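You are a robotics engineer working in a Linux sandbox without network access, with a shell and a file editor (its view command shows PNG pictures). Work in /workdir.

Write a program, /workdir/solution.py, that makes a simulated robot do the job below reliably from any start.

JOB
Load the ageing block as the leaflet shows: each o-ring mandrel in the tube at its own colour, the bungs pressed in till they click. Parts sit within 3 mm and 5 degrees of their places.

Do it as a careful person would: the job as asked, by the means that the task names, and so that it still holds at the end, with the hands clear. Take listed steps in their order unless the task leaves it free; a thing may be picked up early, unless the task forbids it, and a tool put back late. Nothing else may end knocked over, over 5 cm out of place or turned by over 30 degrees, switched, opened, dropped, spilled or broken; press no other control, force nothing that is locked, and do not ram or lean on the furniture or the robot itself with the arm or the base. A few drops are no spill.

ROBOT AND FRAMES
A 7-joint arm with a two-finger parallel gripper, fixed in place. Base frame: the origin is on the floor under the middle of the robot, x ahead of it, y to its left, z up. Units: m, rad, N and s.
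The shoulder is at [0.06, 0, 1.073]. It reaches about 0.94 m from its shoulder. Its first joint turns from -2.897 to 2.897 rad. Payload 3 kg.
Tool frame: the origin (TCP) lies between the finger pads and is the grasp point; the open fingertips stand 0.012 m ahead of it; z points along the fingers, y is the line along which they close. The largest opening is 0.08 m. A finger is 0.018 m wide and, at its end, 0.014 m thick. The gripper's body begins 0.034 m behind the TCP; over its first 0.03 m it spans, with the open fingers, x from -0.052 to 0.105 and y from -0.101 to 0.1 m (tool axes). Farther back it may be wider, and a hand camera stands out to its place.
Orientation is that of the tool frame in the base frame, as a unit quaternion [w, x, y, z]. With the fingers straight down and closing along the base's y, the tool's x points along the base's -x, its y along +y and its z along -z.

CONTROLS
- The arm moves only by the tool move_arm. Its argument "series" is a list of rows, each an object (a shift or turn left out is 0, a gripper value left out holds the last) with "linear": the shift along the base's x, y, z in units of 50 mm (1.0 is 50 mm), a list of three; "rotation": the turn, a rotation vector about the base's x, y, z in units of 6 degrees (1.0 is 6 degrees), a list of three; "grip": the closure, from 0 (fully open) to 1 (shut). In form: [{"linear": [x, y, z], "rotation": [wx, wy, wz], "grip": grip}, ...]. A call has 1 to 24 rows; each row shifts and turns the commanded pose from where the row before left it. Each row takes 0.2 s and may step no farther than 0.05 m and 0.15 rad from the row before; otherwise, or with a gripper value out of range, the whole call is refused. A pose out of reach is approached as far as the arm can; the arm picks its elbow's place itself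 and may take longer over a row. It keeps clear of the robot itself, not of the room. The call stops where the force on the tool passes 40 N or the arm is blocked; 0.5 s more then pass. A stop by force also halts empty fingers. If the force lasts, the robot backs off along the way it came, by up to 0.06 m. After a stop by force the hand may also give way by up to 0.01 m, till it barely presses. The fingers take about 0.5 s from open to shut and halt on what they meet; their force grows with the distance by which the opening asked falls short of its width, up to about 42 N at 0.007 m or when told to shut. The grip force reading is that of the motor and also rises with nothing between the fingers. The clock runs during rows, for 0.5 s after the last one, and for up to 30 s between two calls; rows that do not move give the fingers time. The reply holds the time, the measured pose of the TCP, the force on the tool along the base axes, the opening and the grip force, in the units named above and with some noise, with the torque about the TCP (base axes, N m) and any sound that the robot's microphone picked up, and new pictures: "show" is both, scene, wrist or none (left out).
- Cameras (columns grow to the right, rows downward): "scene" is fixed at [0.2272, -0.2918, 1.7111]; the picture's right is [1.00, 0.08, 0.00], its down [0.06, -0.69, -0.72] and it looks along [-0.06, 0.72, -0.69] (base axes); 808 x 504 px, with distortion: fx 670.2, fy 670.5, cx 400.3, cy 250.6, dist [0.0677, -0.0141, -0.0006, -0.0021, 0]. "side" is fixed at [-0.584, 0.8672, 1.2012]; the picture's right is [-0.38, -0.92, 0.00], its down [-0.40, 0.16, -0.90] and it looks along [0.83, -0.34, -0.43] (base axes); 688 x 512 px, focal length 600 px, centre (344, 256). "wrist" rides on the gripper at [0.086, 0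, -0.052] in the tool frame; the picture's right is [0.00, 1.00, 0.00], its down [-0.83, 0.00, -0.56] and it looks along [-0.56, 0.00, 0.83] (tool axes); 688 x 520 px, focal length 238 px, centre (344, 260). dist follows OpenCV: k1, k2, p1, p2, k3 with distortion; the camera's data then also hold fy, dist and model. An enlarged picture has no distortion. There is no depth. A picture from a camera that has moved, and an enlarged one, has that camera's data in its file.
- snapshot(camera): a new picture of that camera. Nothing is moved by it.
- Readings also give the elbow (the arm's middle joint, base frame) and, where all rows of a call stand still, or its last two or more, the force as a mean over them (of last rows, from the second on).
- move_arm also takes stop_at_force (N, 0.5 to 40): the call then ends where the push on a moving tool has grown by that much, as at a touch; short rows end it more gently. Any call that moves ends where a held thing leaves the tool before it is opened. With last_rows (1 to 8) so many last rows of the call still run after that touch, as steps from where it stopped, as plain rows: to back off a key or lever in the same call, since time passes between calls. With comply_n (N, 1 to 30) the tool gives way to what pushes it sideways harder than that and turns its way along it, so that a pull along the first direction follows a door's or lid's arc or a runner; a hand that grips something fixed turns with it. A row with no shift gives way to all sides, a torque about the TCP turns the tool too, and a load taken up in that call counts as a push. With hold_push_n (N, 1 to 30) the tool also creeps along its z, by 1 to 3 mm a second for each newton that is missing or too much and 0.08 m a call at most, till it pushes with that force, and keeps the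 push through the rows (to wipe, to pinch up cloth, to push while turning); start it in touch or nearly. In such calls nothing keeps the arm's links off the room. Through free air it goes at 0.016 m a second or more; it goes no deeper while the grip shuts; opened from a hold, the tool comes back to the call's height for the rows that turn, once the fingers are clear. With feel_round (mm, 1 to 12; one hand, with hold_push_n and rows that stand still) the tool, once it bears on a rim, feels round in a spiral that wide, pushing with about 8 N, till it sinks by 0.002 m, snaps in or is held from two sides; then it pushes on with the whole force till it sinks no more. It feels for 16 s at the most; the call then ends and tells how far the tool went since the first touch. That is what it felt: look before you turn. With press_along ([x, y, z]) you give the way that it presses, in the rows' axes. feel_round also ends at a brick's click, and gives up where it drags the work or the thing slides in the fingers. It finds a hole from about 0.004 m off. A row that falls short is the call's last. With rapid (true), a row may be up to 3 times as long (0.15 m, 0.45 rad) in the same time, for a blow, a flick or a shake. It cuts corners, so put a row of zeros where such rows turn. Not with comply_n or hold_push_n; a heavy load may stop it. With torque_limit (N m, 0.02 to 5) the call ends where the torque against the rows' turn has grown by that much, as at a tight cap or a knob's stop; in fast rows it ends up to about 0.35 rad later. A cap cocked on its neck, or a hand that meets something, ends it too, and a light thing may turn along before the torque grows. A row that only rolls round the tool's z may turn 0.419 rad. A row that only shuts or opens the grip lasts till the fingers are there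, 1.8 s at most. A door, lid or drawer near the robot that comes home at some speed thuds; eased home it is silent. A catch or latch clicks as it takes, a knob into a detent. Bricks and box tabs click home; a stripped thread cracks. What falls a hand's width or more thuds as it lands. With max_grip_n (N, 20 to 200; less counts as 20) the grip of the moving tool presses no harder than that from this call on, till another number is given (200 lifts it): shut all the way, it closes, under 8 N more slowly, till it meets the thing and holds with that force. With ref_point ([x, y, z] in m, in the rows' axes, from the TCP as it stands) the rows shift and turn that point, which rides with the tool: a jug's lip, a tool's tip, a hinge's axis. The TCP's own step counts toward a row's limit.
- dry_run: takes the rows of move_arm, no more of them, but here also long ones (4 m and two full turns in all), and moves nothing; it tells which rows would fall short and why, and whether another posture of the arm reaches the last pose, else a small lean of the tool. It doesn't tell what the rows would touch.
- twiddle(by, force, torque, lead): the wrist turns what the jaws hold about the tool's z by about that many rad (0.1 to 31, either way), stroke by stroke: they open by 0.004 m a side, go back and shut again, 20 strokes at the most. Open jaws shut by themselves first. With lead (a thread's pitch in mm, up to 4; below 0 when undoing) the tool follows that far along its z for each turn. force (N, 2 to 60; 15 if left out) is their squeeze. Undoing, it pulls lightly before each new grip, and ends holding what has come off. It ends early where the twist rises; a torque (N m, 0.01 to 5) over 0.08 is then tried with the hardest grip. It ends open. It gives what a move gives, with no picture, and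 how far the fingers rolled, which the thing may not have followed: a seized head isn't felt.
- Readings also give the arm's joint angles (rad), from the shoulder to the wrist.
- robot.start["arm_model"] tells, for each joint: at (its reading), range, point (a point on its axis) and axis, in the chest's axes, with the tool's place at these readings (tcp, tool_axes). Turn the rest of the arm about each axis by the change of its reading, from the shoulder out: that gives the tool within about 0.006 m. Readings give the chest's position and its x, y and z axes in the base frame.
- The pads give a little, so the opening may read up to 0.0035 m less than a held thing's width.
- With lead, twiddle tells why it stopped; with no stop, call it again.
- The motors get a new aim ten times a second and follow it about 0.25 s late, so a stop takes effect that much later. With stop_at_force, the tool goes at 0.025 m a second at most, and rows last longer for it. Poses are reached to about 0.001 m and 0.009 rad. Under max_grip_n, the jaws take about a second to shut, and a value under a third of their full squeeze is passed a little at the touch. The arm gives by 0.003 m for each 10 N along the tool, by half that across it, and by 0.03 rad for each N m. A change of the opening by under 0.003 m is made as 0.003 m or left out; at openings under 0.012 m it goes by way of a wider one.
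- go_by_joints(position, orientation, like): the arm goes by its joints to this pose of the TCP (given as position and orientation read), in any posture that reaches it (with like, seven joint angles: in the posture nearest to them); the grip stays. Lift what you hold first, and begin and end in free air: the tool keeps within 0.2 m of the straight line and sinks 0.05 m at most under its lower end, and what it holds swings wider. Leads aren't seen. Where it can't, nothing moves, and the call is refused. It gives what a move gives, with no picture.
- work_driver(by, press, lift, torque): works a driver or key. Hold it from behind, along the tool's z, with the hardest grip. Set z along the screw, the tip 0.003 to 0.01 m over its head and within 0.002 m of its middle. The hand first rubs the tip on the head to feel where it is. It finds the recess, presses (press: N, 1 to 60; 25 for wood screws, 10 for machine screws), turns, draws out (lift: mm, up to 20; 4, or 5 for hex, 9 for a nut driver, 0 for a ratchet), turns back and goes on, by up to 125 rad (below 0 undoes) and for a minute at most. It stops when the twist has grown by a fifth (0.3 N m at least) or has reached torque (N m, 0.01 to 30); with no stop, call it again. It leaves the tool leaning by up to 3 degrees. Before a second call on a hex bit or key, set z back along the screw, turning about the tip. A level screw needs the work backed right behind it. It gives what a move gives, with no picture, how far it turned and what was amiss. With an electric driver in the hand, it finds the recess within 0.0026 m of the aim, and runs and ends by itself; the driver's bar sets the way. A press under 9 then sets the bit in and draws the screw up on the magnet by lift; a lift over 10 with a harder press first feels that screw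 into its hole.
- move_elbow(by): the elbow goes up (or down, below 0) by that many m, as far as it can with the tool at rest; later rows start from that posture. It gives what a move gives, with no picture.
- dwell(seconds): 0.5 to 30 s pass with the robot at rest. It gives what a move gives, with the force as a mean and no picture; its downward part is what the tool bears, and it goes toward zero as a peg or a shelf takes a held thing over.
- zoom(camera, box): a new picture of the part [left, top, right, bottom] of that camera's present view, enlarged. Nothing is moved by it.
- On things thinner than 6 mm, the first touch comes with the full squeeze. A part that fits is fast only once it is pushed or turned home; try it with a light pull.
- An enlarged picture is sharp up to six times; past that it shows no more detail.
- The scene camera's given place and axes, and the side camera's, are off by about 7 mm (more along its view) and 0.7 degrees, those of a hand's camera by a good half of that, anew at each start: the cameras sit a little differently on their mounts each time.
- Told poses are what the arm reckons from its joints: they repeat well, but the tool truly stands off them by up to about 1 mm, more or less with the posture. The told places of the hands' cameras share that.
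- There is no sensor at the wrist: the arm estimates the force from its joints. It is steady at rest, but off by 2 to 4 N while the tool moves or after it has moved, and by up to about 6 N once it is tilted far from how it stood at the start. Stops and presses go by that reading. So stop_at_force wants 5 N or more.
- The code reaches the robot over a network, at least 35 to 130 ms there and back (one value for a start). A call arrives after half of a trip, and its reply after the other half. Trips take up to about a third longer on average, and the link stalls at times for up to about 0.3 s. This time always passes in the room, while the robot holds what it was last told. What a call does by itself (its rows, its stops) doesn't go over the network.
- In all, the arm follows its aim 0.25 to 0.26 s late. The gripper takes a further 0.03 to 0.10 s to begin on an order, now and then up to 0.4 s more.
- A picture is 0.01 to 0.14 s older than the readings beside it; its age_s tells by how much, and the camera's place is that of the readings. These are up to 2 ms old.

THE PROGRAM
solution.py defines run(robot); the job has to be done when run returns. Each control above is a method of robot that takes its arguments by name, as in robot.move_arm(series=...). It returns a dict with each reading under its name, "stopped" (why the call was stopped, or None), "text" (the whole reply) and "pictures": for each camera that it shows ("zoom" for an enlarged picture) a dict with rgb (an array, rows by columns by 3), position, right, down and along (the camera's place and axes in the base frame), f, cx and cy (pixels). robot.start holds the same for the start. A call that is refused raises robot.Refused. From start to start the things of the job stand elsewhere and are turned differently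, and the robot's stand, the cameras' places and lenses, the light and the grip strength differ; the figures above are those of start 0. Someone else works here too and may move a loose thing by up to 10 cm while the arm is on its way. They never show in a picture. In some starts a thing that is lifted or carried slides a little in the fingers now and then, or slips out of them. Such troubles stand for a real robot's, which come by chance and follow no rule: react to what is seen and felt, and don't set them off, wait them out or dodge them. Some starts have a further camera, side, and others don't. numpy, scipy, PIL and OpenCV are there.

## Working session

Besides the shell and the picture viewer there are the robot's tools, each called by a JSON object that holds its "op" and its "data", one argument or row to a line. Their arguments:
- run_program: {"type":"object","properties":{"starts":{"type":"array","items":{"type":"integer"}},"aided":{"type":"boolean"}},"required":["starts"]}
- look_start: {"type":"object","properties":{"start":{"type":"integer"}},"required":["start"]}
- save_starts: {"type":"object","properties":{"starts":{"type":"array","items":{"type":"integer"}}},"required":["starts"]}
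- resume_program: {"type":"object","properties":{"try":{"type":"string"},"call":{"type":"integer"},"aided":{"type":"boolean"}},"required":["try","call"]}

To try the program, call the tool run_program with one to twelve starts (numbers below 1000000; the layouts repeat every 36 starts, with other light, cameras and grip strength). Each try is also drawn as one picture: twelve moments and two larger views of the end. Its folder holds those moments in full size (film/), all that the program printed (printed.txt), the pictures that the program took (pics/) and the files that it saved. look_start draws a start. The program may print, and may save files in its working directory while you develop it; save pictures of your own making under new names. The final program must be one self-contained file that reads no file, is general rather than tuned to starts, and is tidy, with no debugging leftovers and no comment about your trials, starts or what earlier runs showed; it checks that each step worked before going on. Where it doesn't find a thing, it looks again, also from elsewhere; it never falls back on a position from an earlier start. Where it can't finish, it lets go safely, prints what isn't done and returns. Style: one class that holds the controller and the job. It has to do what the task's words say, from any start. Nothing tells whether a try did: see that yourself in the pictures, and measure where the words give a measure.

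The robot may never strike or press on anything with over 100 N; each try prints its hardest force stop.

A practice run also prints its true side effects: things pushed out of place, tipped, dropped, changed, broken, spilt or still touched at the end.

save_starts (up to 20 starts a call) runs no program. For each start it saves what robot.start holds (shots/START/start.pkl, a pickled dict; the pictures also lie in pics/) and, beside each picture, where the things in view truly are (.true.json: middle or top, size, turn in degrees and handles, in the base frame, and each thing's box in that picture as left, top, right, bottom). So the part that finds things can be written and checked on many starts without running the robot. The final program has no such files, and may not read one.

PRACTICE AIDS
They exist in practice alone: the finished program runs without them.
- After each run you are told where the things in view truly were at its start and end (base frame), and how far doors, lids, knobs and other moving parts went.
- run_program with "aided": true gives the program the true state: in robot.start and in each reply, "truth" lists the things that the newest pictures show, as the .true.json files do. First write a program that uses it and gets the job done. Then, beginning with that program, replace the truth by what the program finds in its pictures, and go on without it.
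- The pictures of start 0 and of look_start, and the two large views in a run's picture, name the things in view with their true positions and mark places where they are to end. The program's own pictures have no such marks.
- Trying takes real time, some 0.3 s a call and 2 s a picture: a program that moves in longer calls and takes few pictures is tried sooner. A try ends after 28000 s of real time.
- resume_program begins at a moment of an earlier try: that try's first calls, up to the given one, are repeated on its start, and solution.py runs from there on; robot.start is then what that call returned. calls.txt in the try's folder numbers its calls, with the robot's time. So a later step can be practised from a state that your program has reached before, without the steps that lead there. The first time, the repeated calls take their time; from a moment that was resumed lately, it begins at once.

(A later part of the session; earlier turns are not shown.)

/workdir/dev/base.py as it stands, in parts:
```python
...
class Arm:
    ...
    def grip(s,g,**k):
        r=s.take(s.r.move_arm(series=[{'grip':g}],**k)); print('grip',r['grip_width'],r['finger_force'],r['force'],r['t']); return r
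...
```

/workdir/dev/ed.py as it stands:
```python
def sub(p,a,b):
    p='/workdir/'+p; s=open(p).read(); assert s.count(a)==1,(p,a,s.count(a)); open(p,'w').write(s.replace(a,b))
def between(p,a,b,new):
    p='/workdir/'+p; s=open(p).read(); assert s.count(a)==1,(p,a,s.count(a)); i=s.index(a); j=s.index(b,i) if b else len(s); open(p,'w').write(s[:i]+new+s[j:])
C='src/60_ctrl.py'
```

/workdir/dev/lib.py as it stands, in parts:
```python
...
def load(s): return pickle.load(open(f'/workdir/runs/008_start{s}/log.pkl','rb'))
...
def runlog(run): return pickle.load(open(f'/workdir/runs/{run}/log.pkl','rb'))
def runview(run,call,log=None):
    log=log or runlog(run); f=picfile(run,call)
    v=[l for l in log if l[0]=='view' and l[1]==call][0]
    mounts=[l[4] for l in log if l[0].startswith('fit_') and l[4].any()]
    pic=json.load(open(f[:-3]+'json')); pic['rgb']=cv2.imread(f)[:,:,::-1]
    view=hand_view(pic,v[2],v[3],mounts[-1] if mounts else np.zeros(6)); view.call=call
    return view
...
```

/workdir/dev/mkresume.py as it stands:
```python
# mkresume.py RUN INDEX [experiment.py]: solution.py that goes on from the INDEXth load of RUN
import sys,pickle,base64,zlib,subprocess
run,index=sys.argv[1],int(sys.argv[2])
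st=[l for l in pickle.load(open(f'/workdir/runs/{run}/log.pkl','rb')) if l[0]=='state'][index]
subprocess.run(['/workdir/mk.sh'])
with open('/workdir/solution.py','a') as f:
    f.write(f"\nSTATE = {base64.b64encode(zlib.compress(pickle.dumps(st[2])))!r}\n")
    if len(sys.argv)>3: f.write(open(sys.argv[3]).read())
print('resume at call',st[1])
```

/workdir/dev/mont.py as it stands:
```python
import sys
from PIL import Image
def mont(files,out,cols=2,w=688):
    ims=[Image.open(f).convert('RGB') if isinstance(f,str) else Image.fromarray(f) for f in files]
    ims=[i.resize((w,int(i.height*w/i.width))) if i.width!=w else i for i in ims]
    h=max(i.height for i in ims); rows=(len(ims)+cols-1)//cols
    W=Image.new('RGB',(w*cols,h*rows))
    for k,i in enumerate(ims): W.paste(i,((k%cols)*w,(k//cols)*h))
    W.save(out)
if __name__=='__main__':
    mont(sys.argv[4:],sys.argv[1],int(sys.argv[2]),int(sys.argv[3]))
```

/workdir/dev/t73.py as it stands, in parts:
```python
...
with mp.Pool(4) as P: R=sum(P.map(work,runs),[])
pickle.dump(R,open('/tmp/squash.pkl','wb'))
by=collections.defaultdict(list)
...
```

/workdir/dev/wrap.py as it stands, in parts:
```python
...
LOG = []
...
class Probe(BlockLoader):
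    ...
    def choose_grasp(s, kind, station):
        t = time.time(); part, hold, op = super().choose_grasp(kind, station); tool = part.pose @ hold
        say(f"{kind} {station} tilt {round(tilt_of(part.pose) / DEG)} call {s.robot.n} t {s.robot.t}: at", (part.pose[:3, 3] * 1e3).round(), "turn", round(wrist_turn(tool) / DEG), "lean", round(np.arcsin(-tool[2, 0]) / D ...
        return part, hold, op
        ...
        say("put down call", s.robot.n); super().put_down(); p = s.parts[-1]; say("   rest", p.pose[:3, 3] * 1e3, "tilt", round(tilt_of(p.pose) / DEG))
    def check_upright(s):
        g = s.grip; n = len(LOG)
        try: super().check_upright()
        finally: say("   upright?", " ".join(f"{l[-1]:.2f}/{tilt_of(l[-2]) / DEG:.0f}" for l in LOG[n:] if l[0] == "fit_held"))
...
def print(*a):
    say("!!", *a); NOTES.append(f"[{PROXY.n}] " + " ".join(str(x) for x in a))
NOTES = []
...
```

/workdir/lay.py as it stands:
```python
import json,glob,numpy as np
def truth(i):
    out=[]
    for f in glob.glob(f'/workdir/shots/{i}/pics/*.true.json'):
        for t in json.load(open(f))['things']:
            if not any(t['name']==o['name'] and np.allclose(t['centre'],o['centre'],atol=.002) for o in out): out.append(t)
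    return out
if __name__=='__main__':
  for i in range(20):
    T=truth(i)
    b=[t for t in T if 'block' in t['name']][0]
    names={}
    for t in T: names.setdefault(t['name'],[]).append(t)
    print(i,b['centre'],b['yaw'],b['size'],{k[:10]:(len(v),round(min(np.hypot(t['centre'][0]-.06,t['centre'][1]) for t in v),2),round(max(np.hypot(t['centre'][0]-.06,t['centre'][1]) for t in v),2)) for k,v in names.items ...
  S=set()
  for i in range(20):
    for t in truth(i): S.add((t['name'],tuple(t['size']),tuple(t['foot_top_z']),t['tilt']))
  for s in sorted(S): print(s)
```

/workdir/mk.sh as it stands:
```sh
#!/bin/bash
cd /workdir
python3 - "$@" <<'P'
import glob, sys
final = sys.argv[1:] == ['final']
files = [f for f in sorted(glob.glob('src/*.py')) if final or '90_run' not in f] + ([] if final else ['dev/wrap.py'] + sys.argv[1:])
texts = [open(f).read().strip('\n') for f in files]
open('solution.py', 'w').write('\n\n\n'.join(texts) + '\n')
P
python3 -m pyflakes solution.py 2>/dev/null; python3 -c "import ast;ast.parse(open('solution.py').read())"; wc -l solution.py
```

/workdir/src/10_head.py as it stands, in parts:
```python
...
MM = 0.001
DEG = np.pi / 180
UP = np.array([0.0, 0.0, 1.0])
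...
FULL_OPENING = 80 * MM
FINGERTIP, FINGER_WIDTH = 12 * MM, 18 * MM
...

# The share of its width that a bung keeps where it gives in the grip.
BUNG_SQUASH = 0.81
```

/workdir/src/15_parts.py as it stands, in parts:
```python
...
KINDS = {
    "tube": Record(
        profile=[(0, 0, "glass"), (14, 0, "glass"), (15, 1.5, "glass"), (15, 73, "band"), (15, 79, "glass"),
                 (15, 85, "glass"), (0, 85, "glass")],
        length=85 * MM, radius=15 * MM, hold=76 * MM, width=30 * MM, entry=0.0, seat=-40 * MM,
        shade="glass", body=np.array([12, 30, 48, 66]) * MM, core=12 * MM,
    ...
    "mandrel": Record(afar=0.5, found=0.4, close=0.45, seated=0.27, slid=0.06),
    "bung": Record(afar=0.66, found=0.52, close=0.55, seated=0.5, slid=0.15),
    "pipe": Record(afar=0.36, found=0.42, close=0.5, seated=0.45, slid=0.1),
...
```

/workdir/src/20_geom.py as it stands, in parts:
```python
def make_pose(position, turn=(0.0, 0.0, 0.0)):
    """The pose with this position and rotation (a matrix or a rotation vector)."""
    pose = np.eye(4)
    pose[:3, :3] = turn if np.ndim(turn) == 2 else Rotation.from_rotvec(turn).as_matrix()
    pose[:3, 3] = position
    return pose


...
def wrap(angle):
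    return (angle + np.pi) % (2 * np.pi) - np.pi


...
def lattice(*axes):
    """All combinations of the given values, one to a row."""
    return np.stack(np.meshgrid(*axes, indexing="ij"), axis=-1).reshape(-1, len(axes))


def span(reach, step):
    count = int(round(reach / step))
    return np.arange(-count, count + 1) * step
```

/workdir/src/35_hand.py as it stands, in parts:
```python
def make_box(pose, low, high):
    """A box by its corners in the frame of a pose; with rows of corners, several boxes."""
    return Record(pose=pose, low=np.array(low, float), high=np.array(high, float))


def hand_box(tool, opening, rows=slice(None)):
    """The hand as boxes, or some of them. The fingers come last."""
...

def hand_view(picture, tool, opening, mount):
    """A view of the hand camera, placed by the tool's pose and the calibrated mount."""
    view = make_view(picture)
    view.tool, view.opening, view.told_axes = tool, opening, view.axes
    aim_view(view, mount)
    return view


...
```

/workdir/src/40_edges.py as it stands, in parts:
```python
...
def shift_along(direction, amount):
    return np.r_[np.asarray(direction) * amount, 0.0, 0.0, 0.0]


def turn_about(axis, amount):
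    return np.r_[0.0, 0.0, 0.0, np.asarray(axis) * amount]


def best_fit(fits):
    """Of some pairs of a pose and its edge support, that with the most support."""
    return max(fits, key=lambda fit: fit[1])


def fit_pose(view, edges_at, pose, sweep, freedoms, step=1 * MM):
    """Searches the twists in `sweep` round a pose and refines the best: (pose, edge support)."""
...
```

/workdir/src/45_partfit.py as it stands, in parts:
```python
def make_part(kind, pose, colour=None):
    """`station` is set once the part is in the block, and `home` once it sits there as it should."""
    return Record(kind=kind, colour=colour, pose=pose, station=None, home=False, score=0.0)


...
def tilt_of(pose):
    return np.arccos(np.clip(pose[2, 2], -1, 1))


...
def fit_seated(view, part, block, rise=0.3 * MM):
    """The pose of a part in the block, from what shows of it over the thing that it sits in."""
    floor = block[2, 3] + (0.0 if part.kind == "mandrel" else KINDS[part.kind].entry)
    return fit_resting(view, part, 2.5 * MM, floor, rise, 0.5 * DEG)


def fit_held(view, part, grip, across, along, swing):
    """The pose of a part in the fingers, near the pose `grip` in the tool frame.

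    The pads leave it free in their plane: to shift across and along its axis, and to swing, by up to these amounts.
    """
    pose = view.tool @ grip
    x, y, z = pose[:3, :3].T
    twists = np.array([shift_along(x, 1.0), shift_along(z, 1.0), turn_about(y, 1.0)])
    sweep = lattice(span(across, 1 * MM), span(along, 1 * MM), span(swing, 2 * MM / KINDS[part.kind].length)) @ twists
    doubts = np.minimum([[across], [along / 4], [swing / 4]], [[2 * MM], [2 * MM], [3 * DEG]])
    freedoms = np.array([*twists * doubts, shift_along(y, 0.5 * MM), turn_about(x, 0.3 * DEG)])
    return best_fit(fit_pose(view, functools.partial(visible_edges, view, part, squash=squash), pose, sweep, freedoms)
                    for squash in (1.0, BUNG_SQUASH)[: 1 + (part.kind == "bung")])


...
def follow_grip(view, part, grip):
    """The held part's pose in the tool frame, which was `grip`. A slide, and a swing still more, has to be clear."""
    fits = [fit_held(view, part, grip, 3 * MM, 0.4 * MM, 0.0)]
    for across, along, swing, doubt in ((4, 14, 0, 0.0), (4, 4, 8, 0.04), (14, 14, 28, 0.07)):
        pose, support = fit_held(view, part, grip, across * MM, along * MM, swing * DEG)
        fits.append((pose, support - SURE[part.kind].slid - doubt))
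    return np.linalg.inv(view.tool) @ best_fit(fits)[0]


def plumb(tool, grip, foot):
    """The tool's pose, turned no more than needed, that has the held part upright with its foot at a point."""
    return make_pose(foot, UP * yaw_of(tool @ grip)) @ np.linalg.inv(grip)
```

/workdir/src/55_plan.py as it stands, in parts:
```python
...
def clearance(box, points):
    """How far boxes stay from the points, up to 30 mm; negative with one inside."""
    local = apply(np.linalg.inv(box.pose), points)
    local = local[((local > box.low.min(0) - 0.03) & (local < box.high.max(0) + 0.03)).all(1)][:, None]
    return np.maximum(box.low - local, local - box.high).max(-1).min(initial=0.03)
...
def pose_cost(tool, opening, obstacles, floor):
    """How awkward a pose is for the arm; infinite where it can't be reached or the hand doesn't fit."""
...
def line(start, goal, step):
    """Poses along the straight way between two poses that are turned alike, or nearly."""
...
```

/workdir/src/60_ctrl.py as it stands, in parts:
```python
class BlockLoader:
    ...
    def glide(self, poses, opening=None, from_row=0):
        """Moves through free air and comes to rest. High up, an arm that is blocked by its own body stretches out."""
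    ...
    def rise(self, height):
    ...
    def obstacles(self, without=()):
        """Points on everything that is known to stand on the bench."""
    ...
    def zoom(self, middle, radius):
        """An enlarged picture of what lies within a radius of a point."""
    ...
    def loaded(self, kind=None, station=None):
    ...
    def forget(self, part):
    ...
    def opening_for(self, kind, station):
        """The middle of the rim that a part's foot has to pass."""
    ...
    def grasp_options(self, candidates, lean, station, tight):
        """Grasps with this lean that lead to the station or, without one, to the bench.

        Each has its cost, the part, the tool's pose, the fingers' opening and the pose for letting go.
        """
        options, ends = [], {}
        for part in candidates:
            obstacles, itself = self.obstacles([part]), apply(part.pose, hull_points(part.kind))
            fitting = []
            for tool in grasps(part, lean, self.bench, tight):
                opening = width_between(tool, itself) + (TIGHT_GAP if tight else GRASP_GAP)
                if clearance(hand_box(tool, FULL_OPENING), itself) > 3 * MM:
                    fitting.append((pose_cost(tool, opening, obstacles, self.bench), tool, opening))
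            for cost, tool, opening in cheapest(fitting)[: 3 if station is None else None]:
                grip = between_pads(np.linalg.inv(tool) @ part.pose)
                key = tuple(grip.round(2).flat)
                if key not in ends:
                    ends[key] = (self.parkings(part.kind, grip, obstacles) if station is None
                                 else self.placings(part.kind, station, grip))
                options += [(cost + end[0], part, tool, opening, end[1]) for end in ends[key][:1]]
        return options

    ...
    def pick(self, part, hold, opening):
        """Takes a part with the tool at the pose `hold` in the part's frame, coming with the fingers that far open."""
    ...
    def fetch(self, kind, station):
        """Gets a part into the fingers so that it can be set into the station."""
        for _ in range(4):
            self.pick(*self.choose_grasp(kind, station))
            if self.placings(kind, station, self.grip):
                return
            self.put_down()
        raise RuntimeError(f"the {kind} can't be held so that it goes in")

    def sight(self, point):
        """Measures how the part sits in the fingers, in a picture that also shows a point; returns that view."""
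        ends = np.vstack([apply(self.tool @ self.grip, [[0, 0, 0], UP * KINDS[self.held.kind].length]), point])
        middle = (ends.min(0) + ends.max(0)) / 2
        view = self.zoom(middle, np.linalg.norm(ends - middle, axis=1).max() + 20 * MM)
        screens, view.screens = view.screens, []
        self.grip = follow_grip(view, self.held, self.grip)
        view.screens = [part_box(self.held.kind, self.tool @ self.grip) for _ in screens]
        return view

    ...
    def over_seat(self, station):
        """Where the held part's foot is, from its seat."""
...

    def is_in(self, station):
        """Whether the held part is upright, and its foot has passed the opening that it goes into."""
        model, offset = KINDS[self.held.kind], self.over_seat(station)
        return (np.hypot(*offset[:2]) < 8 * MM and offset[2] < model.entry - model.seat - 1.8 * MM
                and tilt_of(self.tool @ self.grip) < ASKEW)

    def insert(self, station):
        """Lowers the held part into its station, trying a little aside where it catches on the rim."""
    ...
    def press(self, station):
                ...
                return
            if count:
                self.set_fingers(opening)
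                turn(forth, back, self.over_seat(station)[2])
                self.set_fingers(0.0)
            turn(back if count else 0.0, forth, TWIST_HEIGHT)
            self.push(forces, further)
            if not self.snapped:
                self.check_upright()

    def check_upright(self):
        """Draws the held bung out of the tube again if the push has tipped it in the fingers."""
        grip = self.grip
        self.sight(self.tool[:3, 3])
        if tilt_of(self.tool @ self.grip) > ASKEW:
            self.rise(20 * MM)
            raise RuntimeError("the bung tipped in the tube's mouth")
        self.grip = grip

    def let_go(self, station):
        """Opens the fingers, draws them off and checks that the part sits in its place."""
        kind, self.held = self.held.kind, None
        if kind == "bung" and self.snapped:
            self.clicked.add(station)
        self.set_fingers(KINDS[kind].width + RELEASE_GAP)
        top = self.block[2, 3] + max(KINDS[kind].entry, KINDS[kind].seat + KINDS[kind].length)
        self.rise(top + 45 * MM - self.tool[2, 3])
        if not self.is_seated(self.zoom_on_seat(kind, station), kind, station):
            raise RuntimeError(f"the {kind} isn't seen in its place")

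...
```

```bash
cd /workdir && cat > dev/bungstats2.py <<'P'
import glob,re,sys,collections,numpy as np
rows=[]
for d in sorted(glob.glob('/workdir/runs/*/detail.txt')):
    run=d.split('/')[-2]
    if run[:3] not in sys.argv[1:]: continue
    cur=None; kind=None
    for l in open(d):
        m=re.match(r'(\w+) (\d) tilt (\d+) call (\d+).* lean (-?\d+)',l)
        if m: kind=m[1]; head=(run,m[2],m[4],m[5]); cur=None
        if kind!='bung': continue
        m=re.match(r'   in: .*foot-seat \[(.*)\] w (\S+)',l)
        if m: cur=dict(head=head,f=np.array(m[1].split(),float),z=[],fr=[],snap=False,ev=[]); rows.append(cur)
        if cur is None: continue
        m=re.match(r'   pushed: from (\S+) \[(.*)\]',l)
        if m: cur['fr'].append((float(m[1]),[float(x) for x in m[2].split()]))
        m=re.match(r'   pushed (\d+) foot z (\S+).*snapped (\w+)',l)
        if m and m[1]!='8': cur['z'].append(float(m[2])); cur['snap']|=m[3]=='True'
        if l.startswith('!!'): cur['ev'].append(l[12:].strip()[:30]); cur=None
rows=[r for r in rows if r['z']]
print(len(rows))
for name,key in (('in z',lambda r:r['f'][2]),('from z',lambda r:r['fr'][0][0]),('from Fz',lambda r:r['fr'][0][1][2]/3),('after 1st',lambda r:r['z'][0] if len(r['z'])>1 or not r['snap'] else -20)):
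    by=collections.defaultdict(list)
    for r in rows: by[round(key(r))].append(r)
    print(name,' | '.join(f"{k}: {len(v)} p{np.mean([len(r['z']) for r in v]):.1f} t{sum(any('tipped' in e for e in r['ev']) for r in v)}" for k,v in sorted(by.items())))
for r in rows:
    if any('tipped' in e for e in r['ev']) or r['f'][2]>8.4: print(*r['head'],r['f'],r['fr'][:2],r['z'],r['ev'])
P
python3 dev/bungstats2.py 058 061 067 069 074 076
```

```text
238
in z 5: 23 p1.4 t0 | 6: 117 p1.5 t4 | 7: 11 p1.5 t0 | 8: 27 p1.2 t0 | 9: 50 p1.1 t0 | 10: 10 p1.2 t0
from z 5: 28 p1.2 t0 | 6: 166 p1.3 t2 | 7: 32 p1.6 t2 | 8: 8 p1.4 t0 | 9: 2 p1.5 t0 | 10: 2 p1.0 t0
from Fz -1: 9 p1.2 t0 | 0: 103 p1.4 t2 | 1: 74 p1.4 t1 | 2: 46 p1.2 t1 | 3: 5 p1.4 t0 | 4: 1 p1.0 t0
after 1st -20: 161 p1.0 t0 | -8: 1 p1.0 t1 | -2: 1 p1.0 t1 | 1: 1 p2.0 t0 | 2: 5 p2.2 t0 | 3: 4 p2.5 t0 | 4: 41 p2.1 t0 | 5: 19 p2.1 t0 | 6: 3 p2.0 t1 | 7: 1 p2.0 t0 | 8: 1 p1.0 t1
058_start190 0 198 0 [0.8 1.  9.1] [(5.7, [1.0, -1.0, 6.0]), (5.6, [4.0, -0.0, 0.0])] [4.2, -1.3] []
058_start190 2 272 0 [-0.1  0.7  8.7] [(5.6, [3.0, -3.0, 5.0])] [-0.1] []
058_start191 1 232 0 [0.6 0.  8.6] [(5.6, [-2.0, 1.0, 4.0])] [-0.6] []
058_start191 2 259 0 [-0.2  0.5  8.7] [(5.7, [0.0, 2.0, 6.0])] [-0.2] []
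058_start192 1 301 0 [0.5 0.3 9.7] [(8.0, [-0.0, -1.0, 6.0])] [-0.7] []
058_start194 0 196 0 [0.2 0.6 8.8] [(5.8, [-1.0, 1.0, 4.0])] [0.7] []
058_start196 0 189 0 [1.1 0.1 9.1] [(6.1, [-2.0, -1.0, 6.0]), (5.7, [1.0, 1.0, -1.0])] [4.7, -1.3] []
058_start197 1 252 0 [ 0.6 -0.6  5.7] [(7.1, [0.0, 0.0, 5.0])] [8.2] ["the bung tipped in the tube's "]
058_start198 1 227 0 [ 0.6 -0.8  9. ] [(5.4, [1.0, -0.0, 5.0])] [-0.6] []
058_start199 0 193 12 [-0.6  0.2  9.5] [(5.8, [-0.0, -2.0, 6.0]), (5.5, [-1.0, -2.0, -1.0])] [4.4, -2.9] []
058_start30 1 224 0 [0.  0.8 8.8] [(5.5, [-2.0, -0.0, 4.0])] [-0.3] []
058_start30 3 309 12 [-0.4 -0.4  9.1] [(5.5, [-2.0, 0.0, 6.0])] [0.0] []
061_start201 0 198 0 [0.2 0.5 9.1] [(5.6, [-1.0, -0.0, 8.0])] [-0.1] []
061_start202 0 194 0 [ 0.6 -0.5  9.1] [(5.8, [-0.0, -1.0, 6.0]), (6.0, [0.0, -1.0, -1.0])] [4.1, -2.1] []
061_start202 3 298 0 [0.8 0.4 8.8] [(5.5, [-0.0, -1.0, 5.0])] [-1.0] []
061_start203 2 269 0 [ 0.4 -0.2  9.9] [(9.1, [0.0, -1.0, 7.0])] [-0.1] []
061_start204 2 313 0 [0.3 0.2 8.8] [(8.0, [-1.0, -1.0, 5.0])] [-0.4] []
061_start206 1 835 0 [1.  0.3 9. ] [(5.6, [-1.0, -1.0, 7.0]), (5.6, [-1.0, 0.0, -1.0])] [4.3, -2.2] []
061_start207 2 262 0 [0.9 0.7 9.8] [(7.9, [0.0, 3.0, 4.0])] [0.4] []
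061_start209 0 198 0 [-0.1  0.4  8.7] [(5.5, [-2.0, 1.0, 4.0])] [-1.6] []
061_start209 2 263 0 [-0.8 -0.5  9.9] [(9.5, [0.0, -0.0, 11.0])] [-1.2] []
061_start210 1 226 0 [0.2 0.8 8.6] [(5.3, [-2.0, 1.0, 4.0])] [-0.5] []
061_start210 3 285 12 [1.9 0.5 8.7] [(5.6, [0.0, 1.0, 3.0])] [-0.5] []
061_start211 0 190 0 [-0.5 -0.7  6.3] [(5.9, [1.0, -0.0, 2.0])] [-8.2] ["the bung tipped in the tube's "]
061_start211 2 347 0 [ 0.1 -0.4  8.9] [(5.2, [2.0, -1.0, 6.0]), (5.5, [0.0, -0.0, 1.0])] [4.1, -1.4] []
067_start200 3 297 0 [0.2 0.7 8.9] [(5.4, [-1.0, -2.0, 5.0])] [-0.5] []
067_start212 1 272 0 [-0.4  0.3  8.9] [(5.6, [-1.0, -2.0, 7.0])] [-1.0] []
067_start212 2 299 0 [-0.3  0.   8.7] [(5.6, [-0.0, -2.0, 5.0])] [-0.1] []
067_start213 3 327 24 [0.3 0.4 8.8] [(5.0, [1.0, 2.0, 8.0])] [0.7] []
067_start214 0 195 12 [-0.5 -0.5  9.3] [(6.0, [-0.0, -1.0, 5.0])] [-0.2] []
067_start214 1 224 12 [ 0.3 -0.2  8.5] [(5.4, [0.0, -0.0, 2.0])] [-0.3] []
067_start218 2 284 0 [ 0.6 -0.1 10. ] [(8.8, [-2.0, 0.0, 5.0]), (5.7, [-2.0, -1.0, -1.0])] [4.8, -1.6] []
067_start220 1 303 0 [-0.  -0.3  9.1] [(7.5, [-0.0, 2.0, 7.0])] [0.7] []
067_start220 2 334 0 [-0.  -1.   8.7] [(5.9, [2.0, 2.0, 5.0])] [-0.6] []
067_start222 1 236 0 [0.4 0.5 8.7] [(5.7, [2.0, 2.0, 6.0]), (5.4, [0.0, 1.0, 0.0])] [4.7, -0.5] []
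069_start223 0 193 0 [0.5 0.7 9.3] [(7.8, [-0.0, -0.0, 5.0])] [-2.4] []
069_start223 2 293 0 [-0.1  0.4  9.1] [(5.9, [-0.0, -3.0, 5.0])] [-0.5] []
069_start223 3 322 12 [-0.2 -0.4  9.3] [(5.9, [-1.0, -2.0, 5.0])] [0.4] []
069_start224 1 237 0 [0.3 0.8 8.9] [(5.8, [1.0, 1.0, 4.0])] [-0.0] []
069_start226 2 259 0 [0.1 1.  8.5] [(5.7, [0.0, -2.0, 5.0])] [-1.0] []
069_start227 1 229 0 [-0.7 -0.3  6. ] [(6.7, [1.0, -0.0, 1.0])] [5.5] ["the bung tipped in the tube's "]
069_start227 1 229 0 [ 0.6 -0.2  9. ] [(5.7, [0.0, -2.0, 4.0])] [-0.0] []
069_start227 2 290 0 [1.2 0.6 8.7] [(5.3, [-0.0, -1.0, 3.0])] [-0.3] []
069_start227 3 318 0 [0.6 0.2 8.5] [(5.6, [-2.0, -1.0, 4.0])] [-0.8] []
069_start228 1 225 0 [0.9 0.4 8.6] [(5.4, [-2.0, 1.0, 5.0])] [-0.7] []
069_start229 0 197 0 [-0.5  0.2  9.6] [(9.5, [-0.0, 1.0, 4.0])] [-0.3] []
069_start231 0 193 0 [0.8 0.3 9.3] [(5.9, [1.0, 2.0, 4.0])] [0.1] []
069_start231 1 222 0 [ 0.3 -0.   8.5] [(5.5, [-0.0, 1.0, 4.0])] [-0.2] []
069_start232 0 195 0 [0.9 0.2 9. ] [(5.8, [-1.0, 1.0, 5.0])] [-0.5] []
069_start233 1 226 0 [-0.2 -0.2  8.9] [(5.4, [-1.0, 2.0, 7.0])] [0.2] []
069_start233 2 255 0 [ 0.5 -0.2  8.7] [(5.9, [-4.0, 0.0, 6.0])] [-0.5] []
069_start233 3 286 -12 [ 1.6 -0.8  8.9] [(5.6, [-3.0, -2.0, 9.0])] [1.6] []
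074_start217 2 277 12 [ 0.7 -0.3  9.1] [(5.8, [0.0, -1.0, 6.0])] [0.2] []
074_start234 0 200 12 [0.5 0.1 9.3] [(5.8, [-0.0, -1.0, 5.0])] [-0.3] []
074_start234 1 227 0 [-0.2 -0.8  8.7] [(7.4, [-1.0, 0.0, 7.0])] [-0.8] []
074_start234 2 256 0 [0.  0.  5.8] [(6.0, [-0.0, -0.0, 1.0])] [-2.0] ["the bung tipped in the tube's "]
074_start235 0 200 12 [-0.2  0.2  8.8] [(5.8, [-1.0, -0.0, 6.0])] [-0.5] []
074_start236 0 224 0 [0.6 1.9 8.5] [(5.7, [-0.0, -1.0, 4.0]), (5.3, [-1.0, -0.0, -1.0])] [4.2, -2.7] []
074_start236 2 290 0 [ 0.5 -0.9  8.6] [(5.5, [2.0, -0.0, 4.0])] [0.5] []
074_start236 3 318 0 [-0.3  1.1  8.6] [(5.6, [1.0, -1.0, 5.0])] [-0.8] []
074_start237 0 202 0 [ 0.2  0.8 10. ] [(7.4, [-1.0, 2.0, 4.0])] [-1.5] []
074_start237 3 294 12 [-0.4 -0.8  9. ] [(8.2, [-2.0, 1.0, 10.0]), (6.5, [1.0, 1.0, 4.0])] [6.9, 0.0] []
074_start238 0 195 0 [0.1 0.4 9.1] [(5.9, [-1.0, -2.0, 6.0])] [0.0] []
074_start238 3 314 0 [0.6 1.1 8.7] [(6.1, [-2.0, 1.0, 5.0])] [-1.8] []
074_start239 1 232 0 [0.8 0.7 8.7] [(5.5, [1.0, -2.0, 4.0])] [-0.2] []
074_start243 2 257 0 [-0.6  1.   9.5] [(5.5, [2.0, 0.0, 4.0])] [-0.1] []
074_start243 3 287 24 [-0.4  0.4  8.7] [(5.4, [1.0, -1.0, 4.0])] [-0.2] []
076_start252 3 290 12 [ 0.5 -0.3  9.9] [(8.5, [2.0, -0.0, 7.0])] [1.4] []
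076_start253 1 299 0 [-0.6 -0.1  8.5] [(5.2, [-0.0, -0.0, 5.0])] [-1.4] []
076_start253 2 329 12 [0.  0.7 8.8] [(5.6, [-2.0, -1.0, 4.0])] [0.0] []
```

```bash
cd /workdir && cat > dev/t74.py <<'P'
from lib import *
import collections, multiprocessing as mp
cv2.setNumThreads(1)
R=pickle.load(open('/tmp/squash.pkl','rb'))
def held(view,part,grip,across,along,swing,sq,roll):
    pose = view.tool @ grip
    x, y, z = pose[:3, :3].T
    twists = np.array([shift_along(x, 1.0), shift_along(z, 1.0), turn_about(y, 1.0)])
    sweep = lattice(span(across, 1 * MM), span(along, 1 * MM), span(swing, 2 * MM / KINDS[part.kind].length)) @ twists
    doubts = np.minimum([[across], [along / 4], [swing / 4]], [[2 * MM], [2 * MM], [3 * DEG]])
    freedoms = np.array([*twists * doubts, shift_along(y, 0.5 * MM), turn_about(x, roll * DEG)])
    return fit_pose(view, functools.partial(visible_edges, view, part, squash=sq), pose, sweep, freedoms)
SQ=np.arange(.72,1.01,.02)
def work(run):
    log=runlog(run); out=[]; bung=make_part('bung',np.eye(4))
    for r in R:
        if r[0]!=run: continue
        v=runview(run,r[1],log); res={}
        for sq in SQ:
            if (sq>.92)!=(r[2]>.028) or .87<sq<.93: continue
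            p,s=held(v,bung,r[6],4*MM,4*MM,8*DEG,sq,1.0); res[round(sq,2)]=((np.linalg.inv(v.tool)@p-r[6])[[0,2],3]*1e3,s)
        out.append((r,res))
    return out
with mp.Pool(2) as P: Q=sum(P.map(work,sorted({r[0] for r in R})),[])
pickle.dump(Q,open('/tmp/squash2.pkl','wb'))
P
cat > dev/t75.py <<'P'
import pickle,numpy as np
Q=pickle.load(open('/tmp/squash2.pkl','rb'))
def rep(name,D):
    D=np.array(D); print(name,len(D),'median',np.median(D,0).round(1),'|dx| 50/80/90/95',np.percentile(abs(D[:,0]),[50,80,90,95]).round(1),'|dz|',np.percentile(abs(D[:,1]),[50,80,90,95]).round(1))
for soft in (True,False):
    q=[x for x in Q if (x[0][2]<.028)==soft]
    rep('now',[(r[7][2]-r[6])[[0,2],3]*1e3 for r,res in q])
    rep('best',[max(res.values(),key=lambda t:t[1])[0] for r,res in q])
    for k in q[0][1]: rep(str(k),[res[k][0] for r,res in q])
    if soft:
        rep('byopen',[res[min(res,key=lambda k:abs(k-(.79+.017*(r[2]*1e3-24.5))))][0] for r,res in q])
        rep('3 values',[max((res[k] for k in (.76,.8,.84)),key=lambda t:t[1])[0] for r,res in q])
P
cd dev && OMP_NUM_THREADS=1 OPENBLAS_NUM_THREADS=1 timeout 570 python3 t74.py; python3 t75.py
```

```text
now 146 median [-0.9  0.5] |dx| 50/80/90/95 [1.1 2.6 3.  3.2] |dz| [0.7 1.4 1.6 1.7]
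best 146 median [-0.3  0.1] |dx| 50/80/90/95 [0.7 1.7 2.1 2.8] |dz| [0.5 0.9 1.5 1.6]
0.72 146 median [ 3.  -1.6] |dx| 50/80/90/95 [3.  3.5 4.  4.4] |dz| [1.7 2.  2.2 2.8]
0.74 146 median [ 2. -1.] |dx| 50/80/90/95 [2.  3.1 3.4 4. ] |dz| [1.  1.8 2.  2.8]
0.76 146 median [ 0.9 -0.4] |dx| 50/80/90/95 [1.1 2.2 2.9 3.4] |dz| [0.8 1.4 1.9 2. ]
0.78 146 median [ 0.1 -0.2] |dx| 50/80/90/95 [0.7 2.  2.8 3.2] |dz| [0.5 1.  1.6 1.9]
0.8 146 median [-0.5  0.3] |dx| 50/80/90/95 [0.9 2.1 2.8 3. ] |dz| [0.5 1.3 1.5 1.7]
0.82 146 median [-1.7  0.7] |dx| 50/80/90/95 [1.8 2.8 3.2 3.6] |dz| [0.8 1.5 1.7 2.2]
0.84 146 median [-2.5  1.3] |dx| 50/80/90/95 [2.5 3.3 3.9 4.3] |dz| [1.3 1.8 1.9 2.7]
0.86 146 median [-2.8  1.6] |dx| 50/80/90/95 [2.8 3.3 3.9 4.2] |dz| [1.6 1.8 2.  2.8]
byopen 146 median [-0.7  0.4] |dx| 50/80/90/95 [0.9 2.3 2.9 3. ] |dz| [0.6 1.4 1.6 1.8]
3 values 146 median [-0.3  0.2] |dx| 50/80/90/95 [0.6 1.9 2.5 2.8] |dz| [0.4 0.9 1.5 1.7]
now 16 median [-1.   0.5] |dx| 50/80/90/95 [1.  1.7 2.5 2.7] |dz| [0.5 1.1 1.3 1.4]
best 16 median [ 0.3 -0.3] |dx| 50/80/90/95 [0.5 1.  1.5 2.1] |dz| [0.4 0.7 0.8 1. ]
0.94 16 median [ 0.4 -0.3] |dx| 50/80/90/95 [0.5 2.  2.1 2.7] |dz| [0.4 1.  1.1 1.5]
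0.96 16 median [ 0.4 -0.3] |dx| 50/80/90/95 [0.5 0.7 1.5 2.1] |dz| [0.4 0.6 0.7 1. ]
0.98 16 median [ 0.  -0.2] |dx| 50/80/90/95 [0.5 0.7 0.8 1.2] |dz| [0.4 0.5 0.6 0.7]
1.0 16 median [-1.   0.5] |dx| 50/80/90/95 [1.  1.7 2.5 2.7] |dz| [0.5 1.1 1.3 1.4]
```

```bash
cd /workdir && cp -r src src_old8 && python3 - <<'P'
import sys; sys.path.insert(0,'dev')
from ed import *
sub('src/10_head.py','''# The share of its width that a bung keeps where it gives in the grip.
BUNG_SQUASH = 0.81
''','''# The shares of its width that a bung may keep in the grip: squeezed to under that opening, and sprung back.
SQUEEZED_OPENING, SQUEEZED, SPRUNG = 28.3 * MM, (0.755, 0.785, 0.815, 0.845), (0.98,)
''')
sub('src/45_partfit.py','''shift_along(y, 0.5 * MM), turn_about(x, 0.3 * DEG)])
''','''shift_along(y, 0.5 * MM), turn_about(x, 1 * DEG if soft else 0.3 * DEG)])
    squashes = (SQUEEZED if view.opening < SQUEEZED_OPENING else SPRUNG) if soft else (1.0,)
''')
sub('src/45_partfit.py','''                    for squash in (1.0, BUNG_SQUASH)[: 1 + (part.kind == "bung")])''','''                    for squash in squashes)''')
sub('src/45_partfit.py','''    pose = view.tool @ grip
    x, y, z = pose[:3, :3].T''','''    pose, soft = view.tool @ grip, part.kind == "bung"
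    x, y, z = pose[:3, :3].T''')
sub('src/45_partfit.py','''    freedoms = np.array([*twists * doubts, shift_along(y, 0.5 * MM), turn_about(x, 1 * DEG if soft else 0.3 * DEG)])''','''    freedoms = np.array([*twists * doubts, shift_along(y, 0.5 * MM), turn_about(x, (1 if soft else 0.3) * DEG)])''')
sub('src/10_head.py','seated=0.5, slid=0.15','seated=0.5, slid=0.11')
P
python3 - <<'P'
import pickle
st=[l for l in pickle.load(open('/workdir/runs/076_start252/log.pkl','rb')) if l[0]=='state']
print([(i,l[3],l[4]) for i,l in enumerate(st) if l[3]=='bung'])
P
cat > dev/x_jam.py <<'P'
def _exp(job):
    bung=[p for p in job.parts if p.kind=='bung' and p.station is None][0]; job.forget(bung); job.held=bung
    job.grip=make_pose([1.7*MM,0,21.4*MM],(make_pose([0,0,0],[0,np.pi+26*DEG,0]))[:3,:3])
    tube=job.loaded('tube',3)[0]
    def show(name):
        v=job.sight(job.opening_for('bung',3)); v2=job.zoom(job.opening_for('tube',3)+UP*.03,.06); v2.screens=v.screens
        p,s=fit_seated(v2,tube,job.block,20*MM)
        NOTES.append(f"{name}: tilt {tilt_of(job.tool@job.grip)/DEG:.0f} foot {job.over_seat(3)*1e3} tube dz {(p-tube.pose)[:3,3]*1e3} {s:.2f} F {job.force}")
    show('start')
    if MODE=='plain':
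        job.rise(20*MM); show('up20'); job.rise(15*MM); show('up35')
    else:
        job.glide(line(job.tool,plumb(job.tool,job.grip,(job.tool@job.grip)[:3,3]+UP*6*MM),2*MM)); show('righted'); job.rise(15*MM); show('up21'); job.rise(15*MM); show('up36')
EXPERIMENT=_exp
MODE='plain'
P
python3 dev/mkresume.py 076_start252 11 dev/x_jam.py
```

```text
[(8, 'bung', 0), (9, 'bung', 1), (10, 'bung', 2), (11, 'bung', 3)]
2129 solution.py
resume at call 289Traceback (most recent call last):
  File "<stdin>", line 17, in <module>
  File "/workdir/dev/ed.py", line 2, in sub
    p='/workdir/'+p; s=open(p).read(); assert s.count(a)==1,(p,a,s.count(a)); open(p,'w').write(s.replace(a,b))
                                              ^^^^^^^^^^^^^
AssertionError: ('/workdir/src/10_head.py', 'seated=0.5, slid=0.15', 0)
```

{"op": "resume_program", "data": {
  "try": "075_start252",
  "call": 379
}}

```text
start 252: the program ran to its end; ended at 554 s after 10 calls; force stops 0; side effects: ab bung2 is still touched; picture: runs/077_start252/film.png
truly, at the start (base frame, m): ageing block middle [0.205, 0.624, 0.757], turned -33.0 degrees; ageing tube middle [-0.149, 0.755, 0.772], turned 0.0 degrees; ageing tube middle [0.018, 0.573, 0.772], turned -115.0 degrees; ageing tube middle [0.026, 0.82, 0.776], turned 64.0 degrees; ageing tube middle [0.084, 0.793, 0.776], turned 64.0 degrees; o-ring mandrel middle [0.413, 0.41, 0.762], turned 16.0 degrees; o-ring mandrel middle [0.257, 0.331, 0.762], turned 50.0 degrees; o-ring mandrel middle [0.385, 0.358, 0.762], turned -17.0 degrees; o-ring mandrel middle [0.336, 0.336, 0.762], turned 86.0 degrees; vent pipe middle [0.274, 0.464, 0.766], turned 49.0 degrees; vent pipe middle [0.309, 0.434, 0.766], turned 49.0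 degrees; vent pipe middle [0.304, 0.499, 0.766], turned 49.0 degrees; vent pipe middle [0.339, 0.469, 0.766], turned 49.0 degrees; bored bung middle [0.087, 0.56, 0.742], turned 27.0 degrees; bored bung middle [0.141, 0.424, 0.742], turned 150.0 degrees; bored bung middle [0.062, 0.617, 0.742], turned -122.0 degrees
truly, at the end (base frame, m): ageing block middle [0.205, 0.624, 0.757], turned -33.0 degrees; ageing tube middle [0.187, 0.647, 0.787], turned 72.0 degrees; ageing tube middle [0.138, 0.678, 0.787], turned -18.0 degrees; ageing tube middle [0.281, 0.585, 0.787], turned -14.0 degrees; ageing tube middle [0.234, 0.616, 0.787], turned -155.0 degrees; o-ring mandrel middle [0.138, 0.678, 0.781], turned 166.0 degrees; o-ring mandrel middle [0.187, 0.648, 0.781], turned 140.0 degrees; o-ring mandrel middle [0.233, 0.616, 0.781], turned -174.0 degrees; o-ring mandrel middle [0.281, 0.585, 0.781], turned 12.0 degrees; vent pipe middle [0.274, 0.464, 0.766], turned 49.0 degrees; vent pipe middle [0.309, 0.434, 0.766], turned 49.0 degrees; vent pipe middle [0.304, 0.499, 0.766], turned 49.0 degrees; vent pipe middle [0.339, 0.469, 0.766], turned 49.0 degrees; bored bung middle [0.234, 0.616, 0.83], turned -155.0 degrees; bored bung middle [0.138, 0.678, 0.83], turned -18.0 degrees; bored bung middle [0.278, 0.584, 0.871], turned 94.0 degrees
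start: tilt 17 foot [-1.3 -1.4  7.8] tube dz [ 2.3 -1.3  3.6] 0.48 F [ 0.5 -0.3  1.2]
up20: tilt 17 foot [-3.5 -1.8 27.2] tube dz [-1.9 -1.5 20.7] 0.42 F [-0.6 -0.1  0.3]
up35: tilt 17 foot [ 1.1 -1.  43.9] tube dz [-0.5  0.9  0.7] 0.44 F [ 0.6 -0.7  0.9]
loaded 11 clicked 3 calls 8 real 17
```

```bash
cd /workdir && grep -n '"bung": Record(afar' src/10_head.py; sed -i 's/seated=0.5, slid=0.15/seated=0.5, slid=0.11/' src/10_head.py; grep -n 'slid=' src/10_head.py; sed -i "s/^MODE='plain'/MODE='right'/" dev/x_jam.py; python3 dev/mkresume.py 076_start252 11 dev/x_jam.py
```

```text
2129 solution.py
resume at call 289
```

{"op": "resume_program", "data": {
  "try": "075_start252",
  "call": 379
}}

```text
start 252: the program ran to its end; ended at 557 s after 13 calls; force stops 0; side effects: ab bung2 is still touched; picture: runs/078_start252/film.png
truly, at the start (base frame, m): ageing block middle [0.205, 0.624, 0.757], turned -33.0 degrees; ageing tube middle [-0.149, 0.755, 0.772], turned 0.0 degrees; ageing tube middle [0.018, 0.573, 0.772], turned -115.0 degrees; ageing tube middle [0.026, 0.82, 0.776], turned 64.0 degrees; ageing tube middle [0.084, 0.793, 0.776], turned 64.0 degrees; o-ring mandrel middle [0.413, 0.41, 0.762], turned 16.0 degrees; o-ring mandrel middle [0.257, 0.331, 0.762], turned 50.0 degrees; o-ring mandrel middle [0.385, 0.358, 0.762], turned -17.0 degrees; o-ring mandrel middle [0.336, 0.336, 0.762], turned 86.0 degrees; vent pipe middle [0.274, 0.464, 0.766], turned 49.0 degrees; vent pipe middle [0.309, 0.434, 0.766], turned 49.0 degrees; vent pipe middle [0.304, 0.499, 0.766], turned 49.0 degrees; vent pipe middle [0.339, 0.469, 0.766], turned 49.0 degrees; bored bung middle [0.087, 0.56, 0.742], turned 27.0 degrees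; bored bung middle [0.141, 0.424, 0.742], turned 150.0 degrees; bored bung middle [0.062, 0.617, 0.742], turned -122.0 degrees
truly, at the end (base frame, m): ageing block middle [0.205, 0.624, 0.757], turned -33.0 degrees; ageing tube middle [0.187, 0.647, 0.787], turned 72.0 degrees; ageing tube middle [0.138, 0.678, 0.787], turned -18.0 degrees; ageing tube middle [0.281, 0.585, 0.787], turned 4.0 degrees; ageing tube middle [0.234, 0.616, 0.787], turned -155.0 degrees; o-ring mandrel middle [0.138, 0.678, 0.781], turned 166.0 degrees; o-ring mandrel middle [0.187, 0.648, 0.781], turned 140.0 degrees; o-ring mandrel middle [0.233, 0.616, 0.781], turned -174.0 degrees; o-ring mandrel middle [0.281, 0.586, 0.781], turned 27.0 degrees; vent pipe middle [0.274, 0.464, 0.766], turned 49.0 degrees; vent pipe middle [0.309, 0.434, 0.766], turned 49.0 degrees; vent pipe middle [0.304, 0.499, 0.766], turned 49.0 degrees; vent pipe middle [0.339, 0.469, 0.766], turned 49.0 degrees; bored bung middle [0.234, 0.616, 0.83], turned -155.0 degrees; bored bung middle [0.138, 0.678, 0.83], turned -18.0 degrees; bored bung middle [0.282, 0.584, 0.873], turned 94.0 degrees
start: tilt 17 foot [-1.4 -1.3  7.8] tube dz [ 0.4 -1.2  2.2] 0.51 F [ 0.8 -0.3  1.3]
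righted: tilt 0 foot [ 0.8 -1.  13.7] tube dz [-1.1  0.8 -0. ] 0.60 F [ 0.2 -1.2 -0.8]
up21: tilt 0 foot [ 1.  -1.  28.6] tube dz [-0.7  0.9  0.2] 0.54 F [ 1.  -0.7 -0.5]
up36: tilt 0 foot [ 1.8 -0.9 44.1] tube dz [-1.5  0.9 -0.6] 0.51 F [2.1 0.5 0.2]
loaded 11 clicked 3 calls 11 real 24
```

```bash
cd /workdir && python3 - <<'P'
import sys; sys.path.insert(0,'dev')
from ed import *
sub('src/15_parts.py','seated=0.5, slid=0.15','seated=0.5, slid=0.11')
between(C,'    def check_upright(self):','    def let_go(','''    def check_upright(self, station):
        """Draws the held bung out of the tube again if the push has tipped it, or has left it on the rim."""
        grip, view = self.grip, self.sight(self.tool[:3, 3])
        support = fit_held(Record(**{**vars(view), "screens": []}), self.held, self.grip, 1 * MM, 0.4 * MM, 0.0)[1]
        if support < 0.33 or not self.is_in(station, 3.5 * MM):
            self.draw_out(station)
            raise RuntimeError("the bung tipped in the tube's mouth")
        self.grip = grip

    def draw_out(self, station):
        """Lifts the held bung off a tube. It is righted first, since it would jam and take the tube along."""
        goal = plumb(self.tool, self.grip, (self.tool @ self.grip)[:3, 3] + UP * 6 * MM)
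        if pose_cost(goal, self.opening, self.obstacles(self.loaded(station=station)), self.bench) < np.inf:
            self.glide(line(self.tool, goal, 2 * MM))
        self.rise(20 * MM)

''')
sub(C,'''                self.check_upright()
''','''                self.check_upright(station)
''')
sub(C,'''    def is_in(self, station):
        """Whether the held part is upright, and its foot has passed the opening that it goes into."""
        model, offset = KINDS[self.held.kind], self.over_seat(station)
        return (np.hypot(*offset[:2]) < 8 * MM and offset[2] < model.entry - model.seat - 1.8 * MM''','''    def is_in(self, station, depth=1.8 * MM):
        """Whether the held part is upright, with its foot that deep in the opening that it goes into."""
        model, offset = KINDS[self.held.kind], self.over_seat(station)
        return (np.hypot(*offset[:2]) < 8 * MM and offset[2] < model.entry - model.seat - depth''')
sub(C,'''            self.pick(*self.choose_grasp(kind, station))
            if self.placings''','''            self.pick(*self.choose_grasp(kind, station))
            if kind == "bung" and np.linalg.norm(self.over_seat(station)) < 20 * MM and not self.is_in(station):
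                self.draw_out(station)
            if self.placings''')
sub(C,'''                if clearance(hand_box(tool, FULL_OPENING), itself) > 3 * MM:
''','''                alone = part.station is not None or clearance(jaw_box(tool, opening), obstacles) > 0
                if alone and clearance(hand_box(tool, FULL_OPENING), itself) > 3 * MM:
''')
sub('src/35_hand.py','''def hand_view(''','''def jaw_box(tool, opening):
    """The room between the fingers."""
    corner = np.array([FINGER_WIDTH / 2 + 1 * MM, opening / 2, FINGERTIP])
    return make_box(tool, [-corner - UP * 2 * FINGERTIP], [corner])


def hand_view(''')
sub('dev/wrap.py','''    def check_upright(s):
        g = s.grip; n = len(LOG)
        try: super().check_upright()''','''    def check_upright(s, station):
        g = s.grip; n = len(LOG)
        try: super().check_upright(station)''')
P
grep -n "def make_view" -A22 src/30_view.py; ./mk.sh final && python3 dev/lint.py
```

```text
1:def make_view(picture):
2-    """A picture with its camera; `log` holds the logarithm of its colours, `screens` the boxes that hide things."""
3-    return Record(
4-        log=np.log(picture["rgb"].astype(np.float32) + 12),
5-        eye=np.array(picture["position"], float),
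6-        axes=np.array([picture["right"], picture["down"], picture["along"]], float),
7-        focal=picture["f"],
8-        centre=np.array([picture["cx"], picture["cy"]]) - 0.5,
9-        radial=np.array(picture.get("dist", (0.0, 0.0)))[:2],
10-        tool=None,
11-        screens=[],
12-        slopes={},
13-    )
14-
15-
16-def project(view, points):
17-    """Pixel coordinates; far outside the picture for points behind the camera."""
18-    local = (points - view.eye) @ view.axes.T
19-    flat = local[..., :2] / np.maximum(local[..., 2:], 1e-3)
20-    if view.radial.any():
21-        r2 = np.minimum((flat**2).sum(-1, keepdims=True), 1.0)
22-        flat = flat * (1 + view.radial[0] * r2 + view.radial[1] * r2**2)
23-    return np.where(local[..., 2:] > 1e-3, flat * view.focal + view.centre, -1e4)
2001 solution.py
unused in free_hand {'attempt'}
once: ['__init__']
self undefined set() self unused set()
long [] blank3 0
```

```bash
cd /workdir && python3 - <<'P'
import sys; sys.path.insert(0,'dev')
from ed import *
sub(C,'''        grip, view = self.grip, self.sight(self.tool[:3, 3])
        support = fit_held(Record(**{**vars(view), "screens": []}), self.held, self.grip, 1 * MM, 0.4 * MM, 0.0)[1]
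        if support < 0.33 or not self.is_in(station, 3.5 * MM):''','''        grip = self.grip
        self.sight(self.tool[:3, 3])
        if self.held.score < 0.3 or not self.is_in(station, 3.5 * MM):''')
sub(C,'''        self.grip = follow_grip(view, self.held, self.grip)
''','''        pose, self.held.score = follow_grip(view, self.held, self.grip)
        self.grip = np.linalg.inv(self.tool) @ pose
''')
sub('src/45_partfit.py','''    """The held part's pose in the tool frame, which was `grip`. A slide, and a swing still more, has to be clear."""''','''    """The pose and support of a part that was held at `grip`. A slide, and a swing still more, has to be clear."""''')
sub('src/45_partfit.py','''    return np.linalg.inv(view.tool) @ best_fit(fits)[0]''','''    return best_fit(fits)''')
P
./mk.sh final && python3 dev/lint.py && ./mk.sh
```

```text
2002 solution.py
unused in free_hand {'attempt'}
once: ['__init__']
self undefined set() self unused set()
long [] blank3 0
2146 solution.py
```

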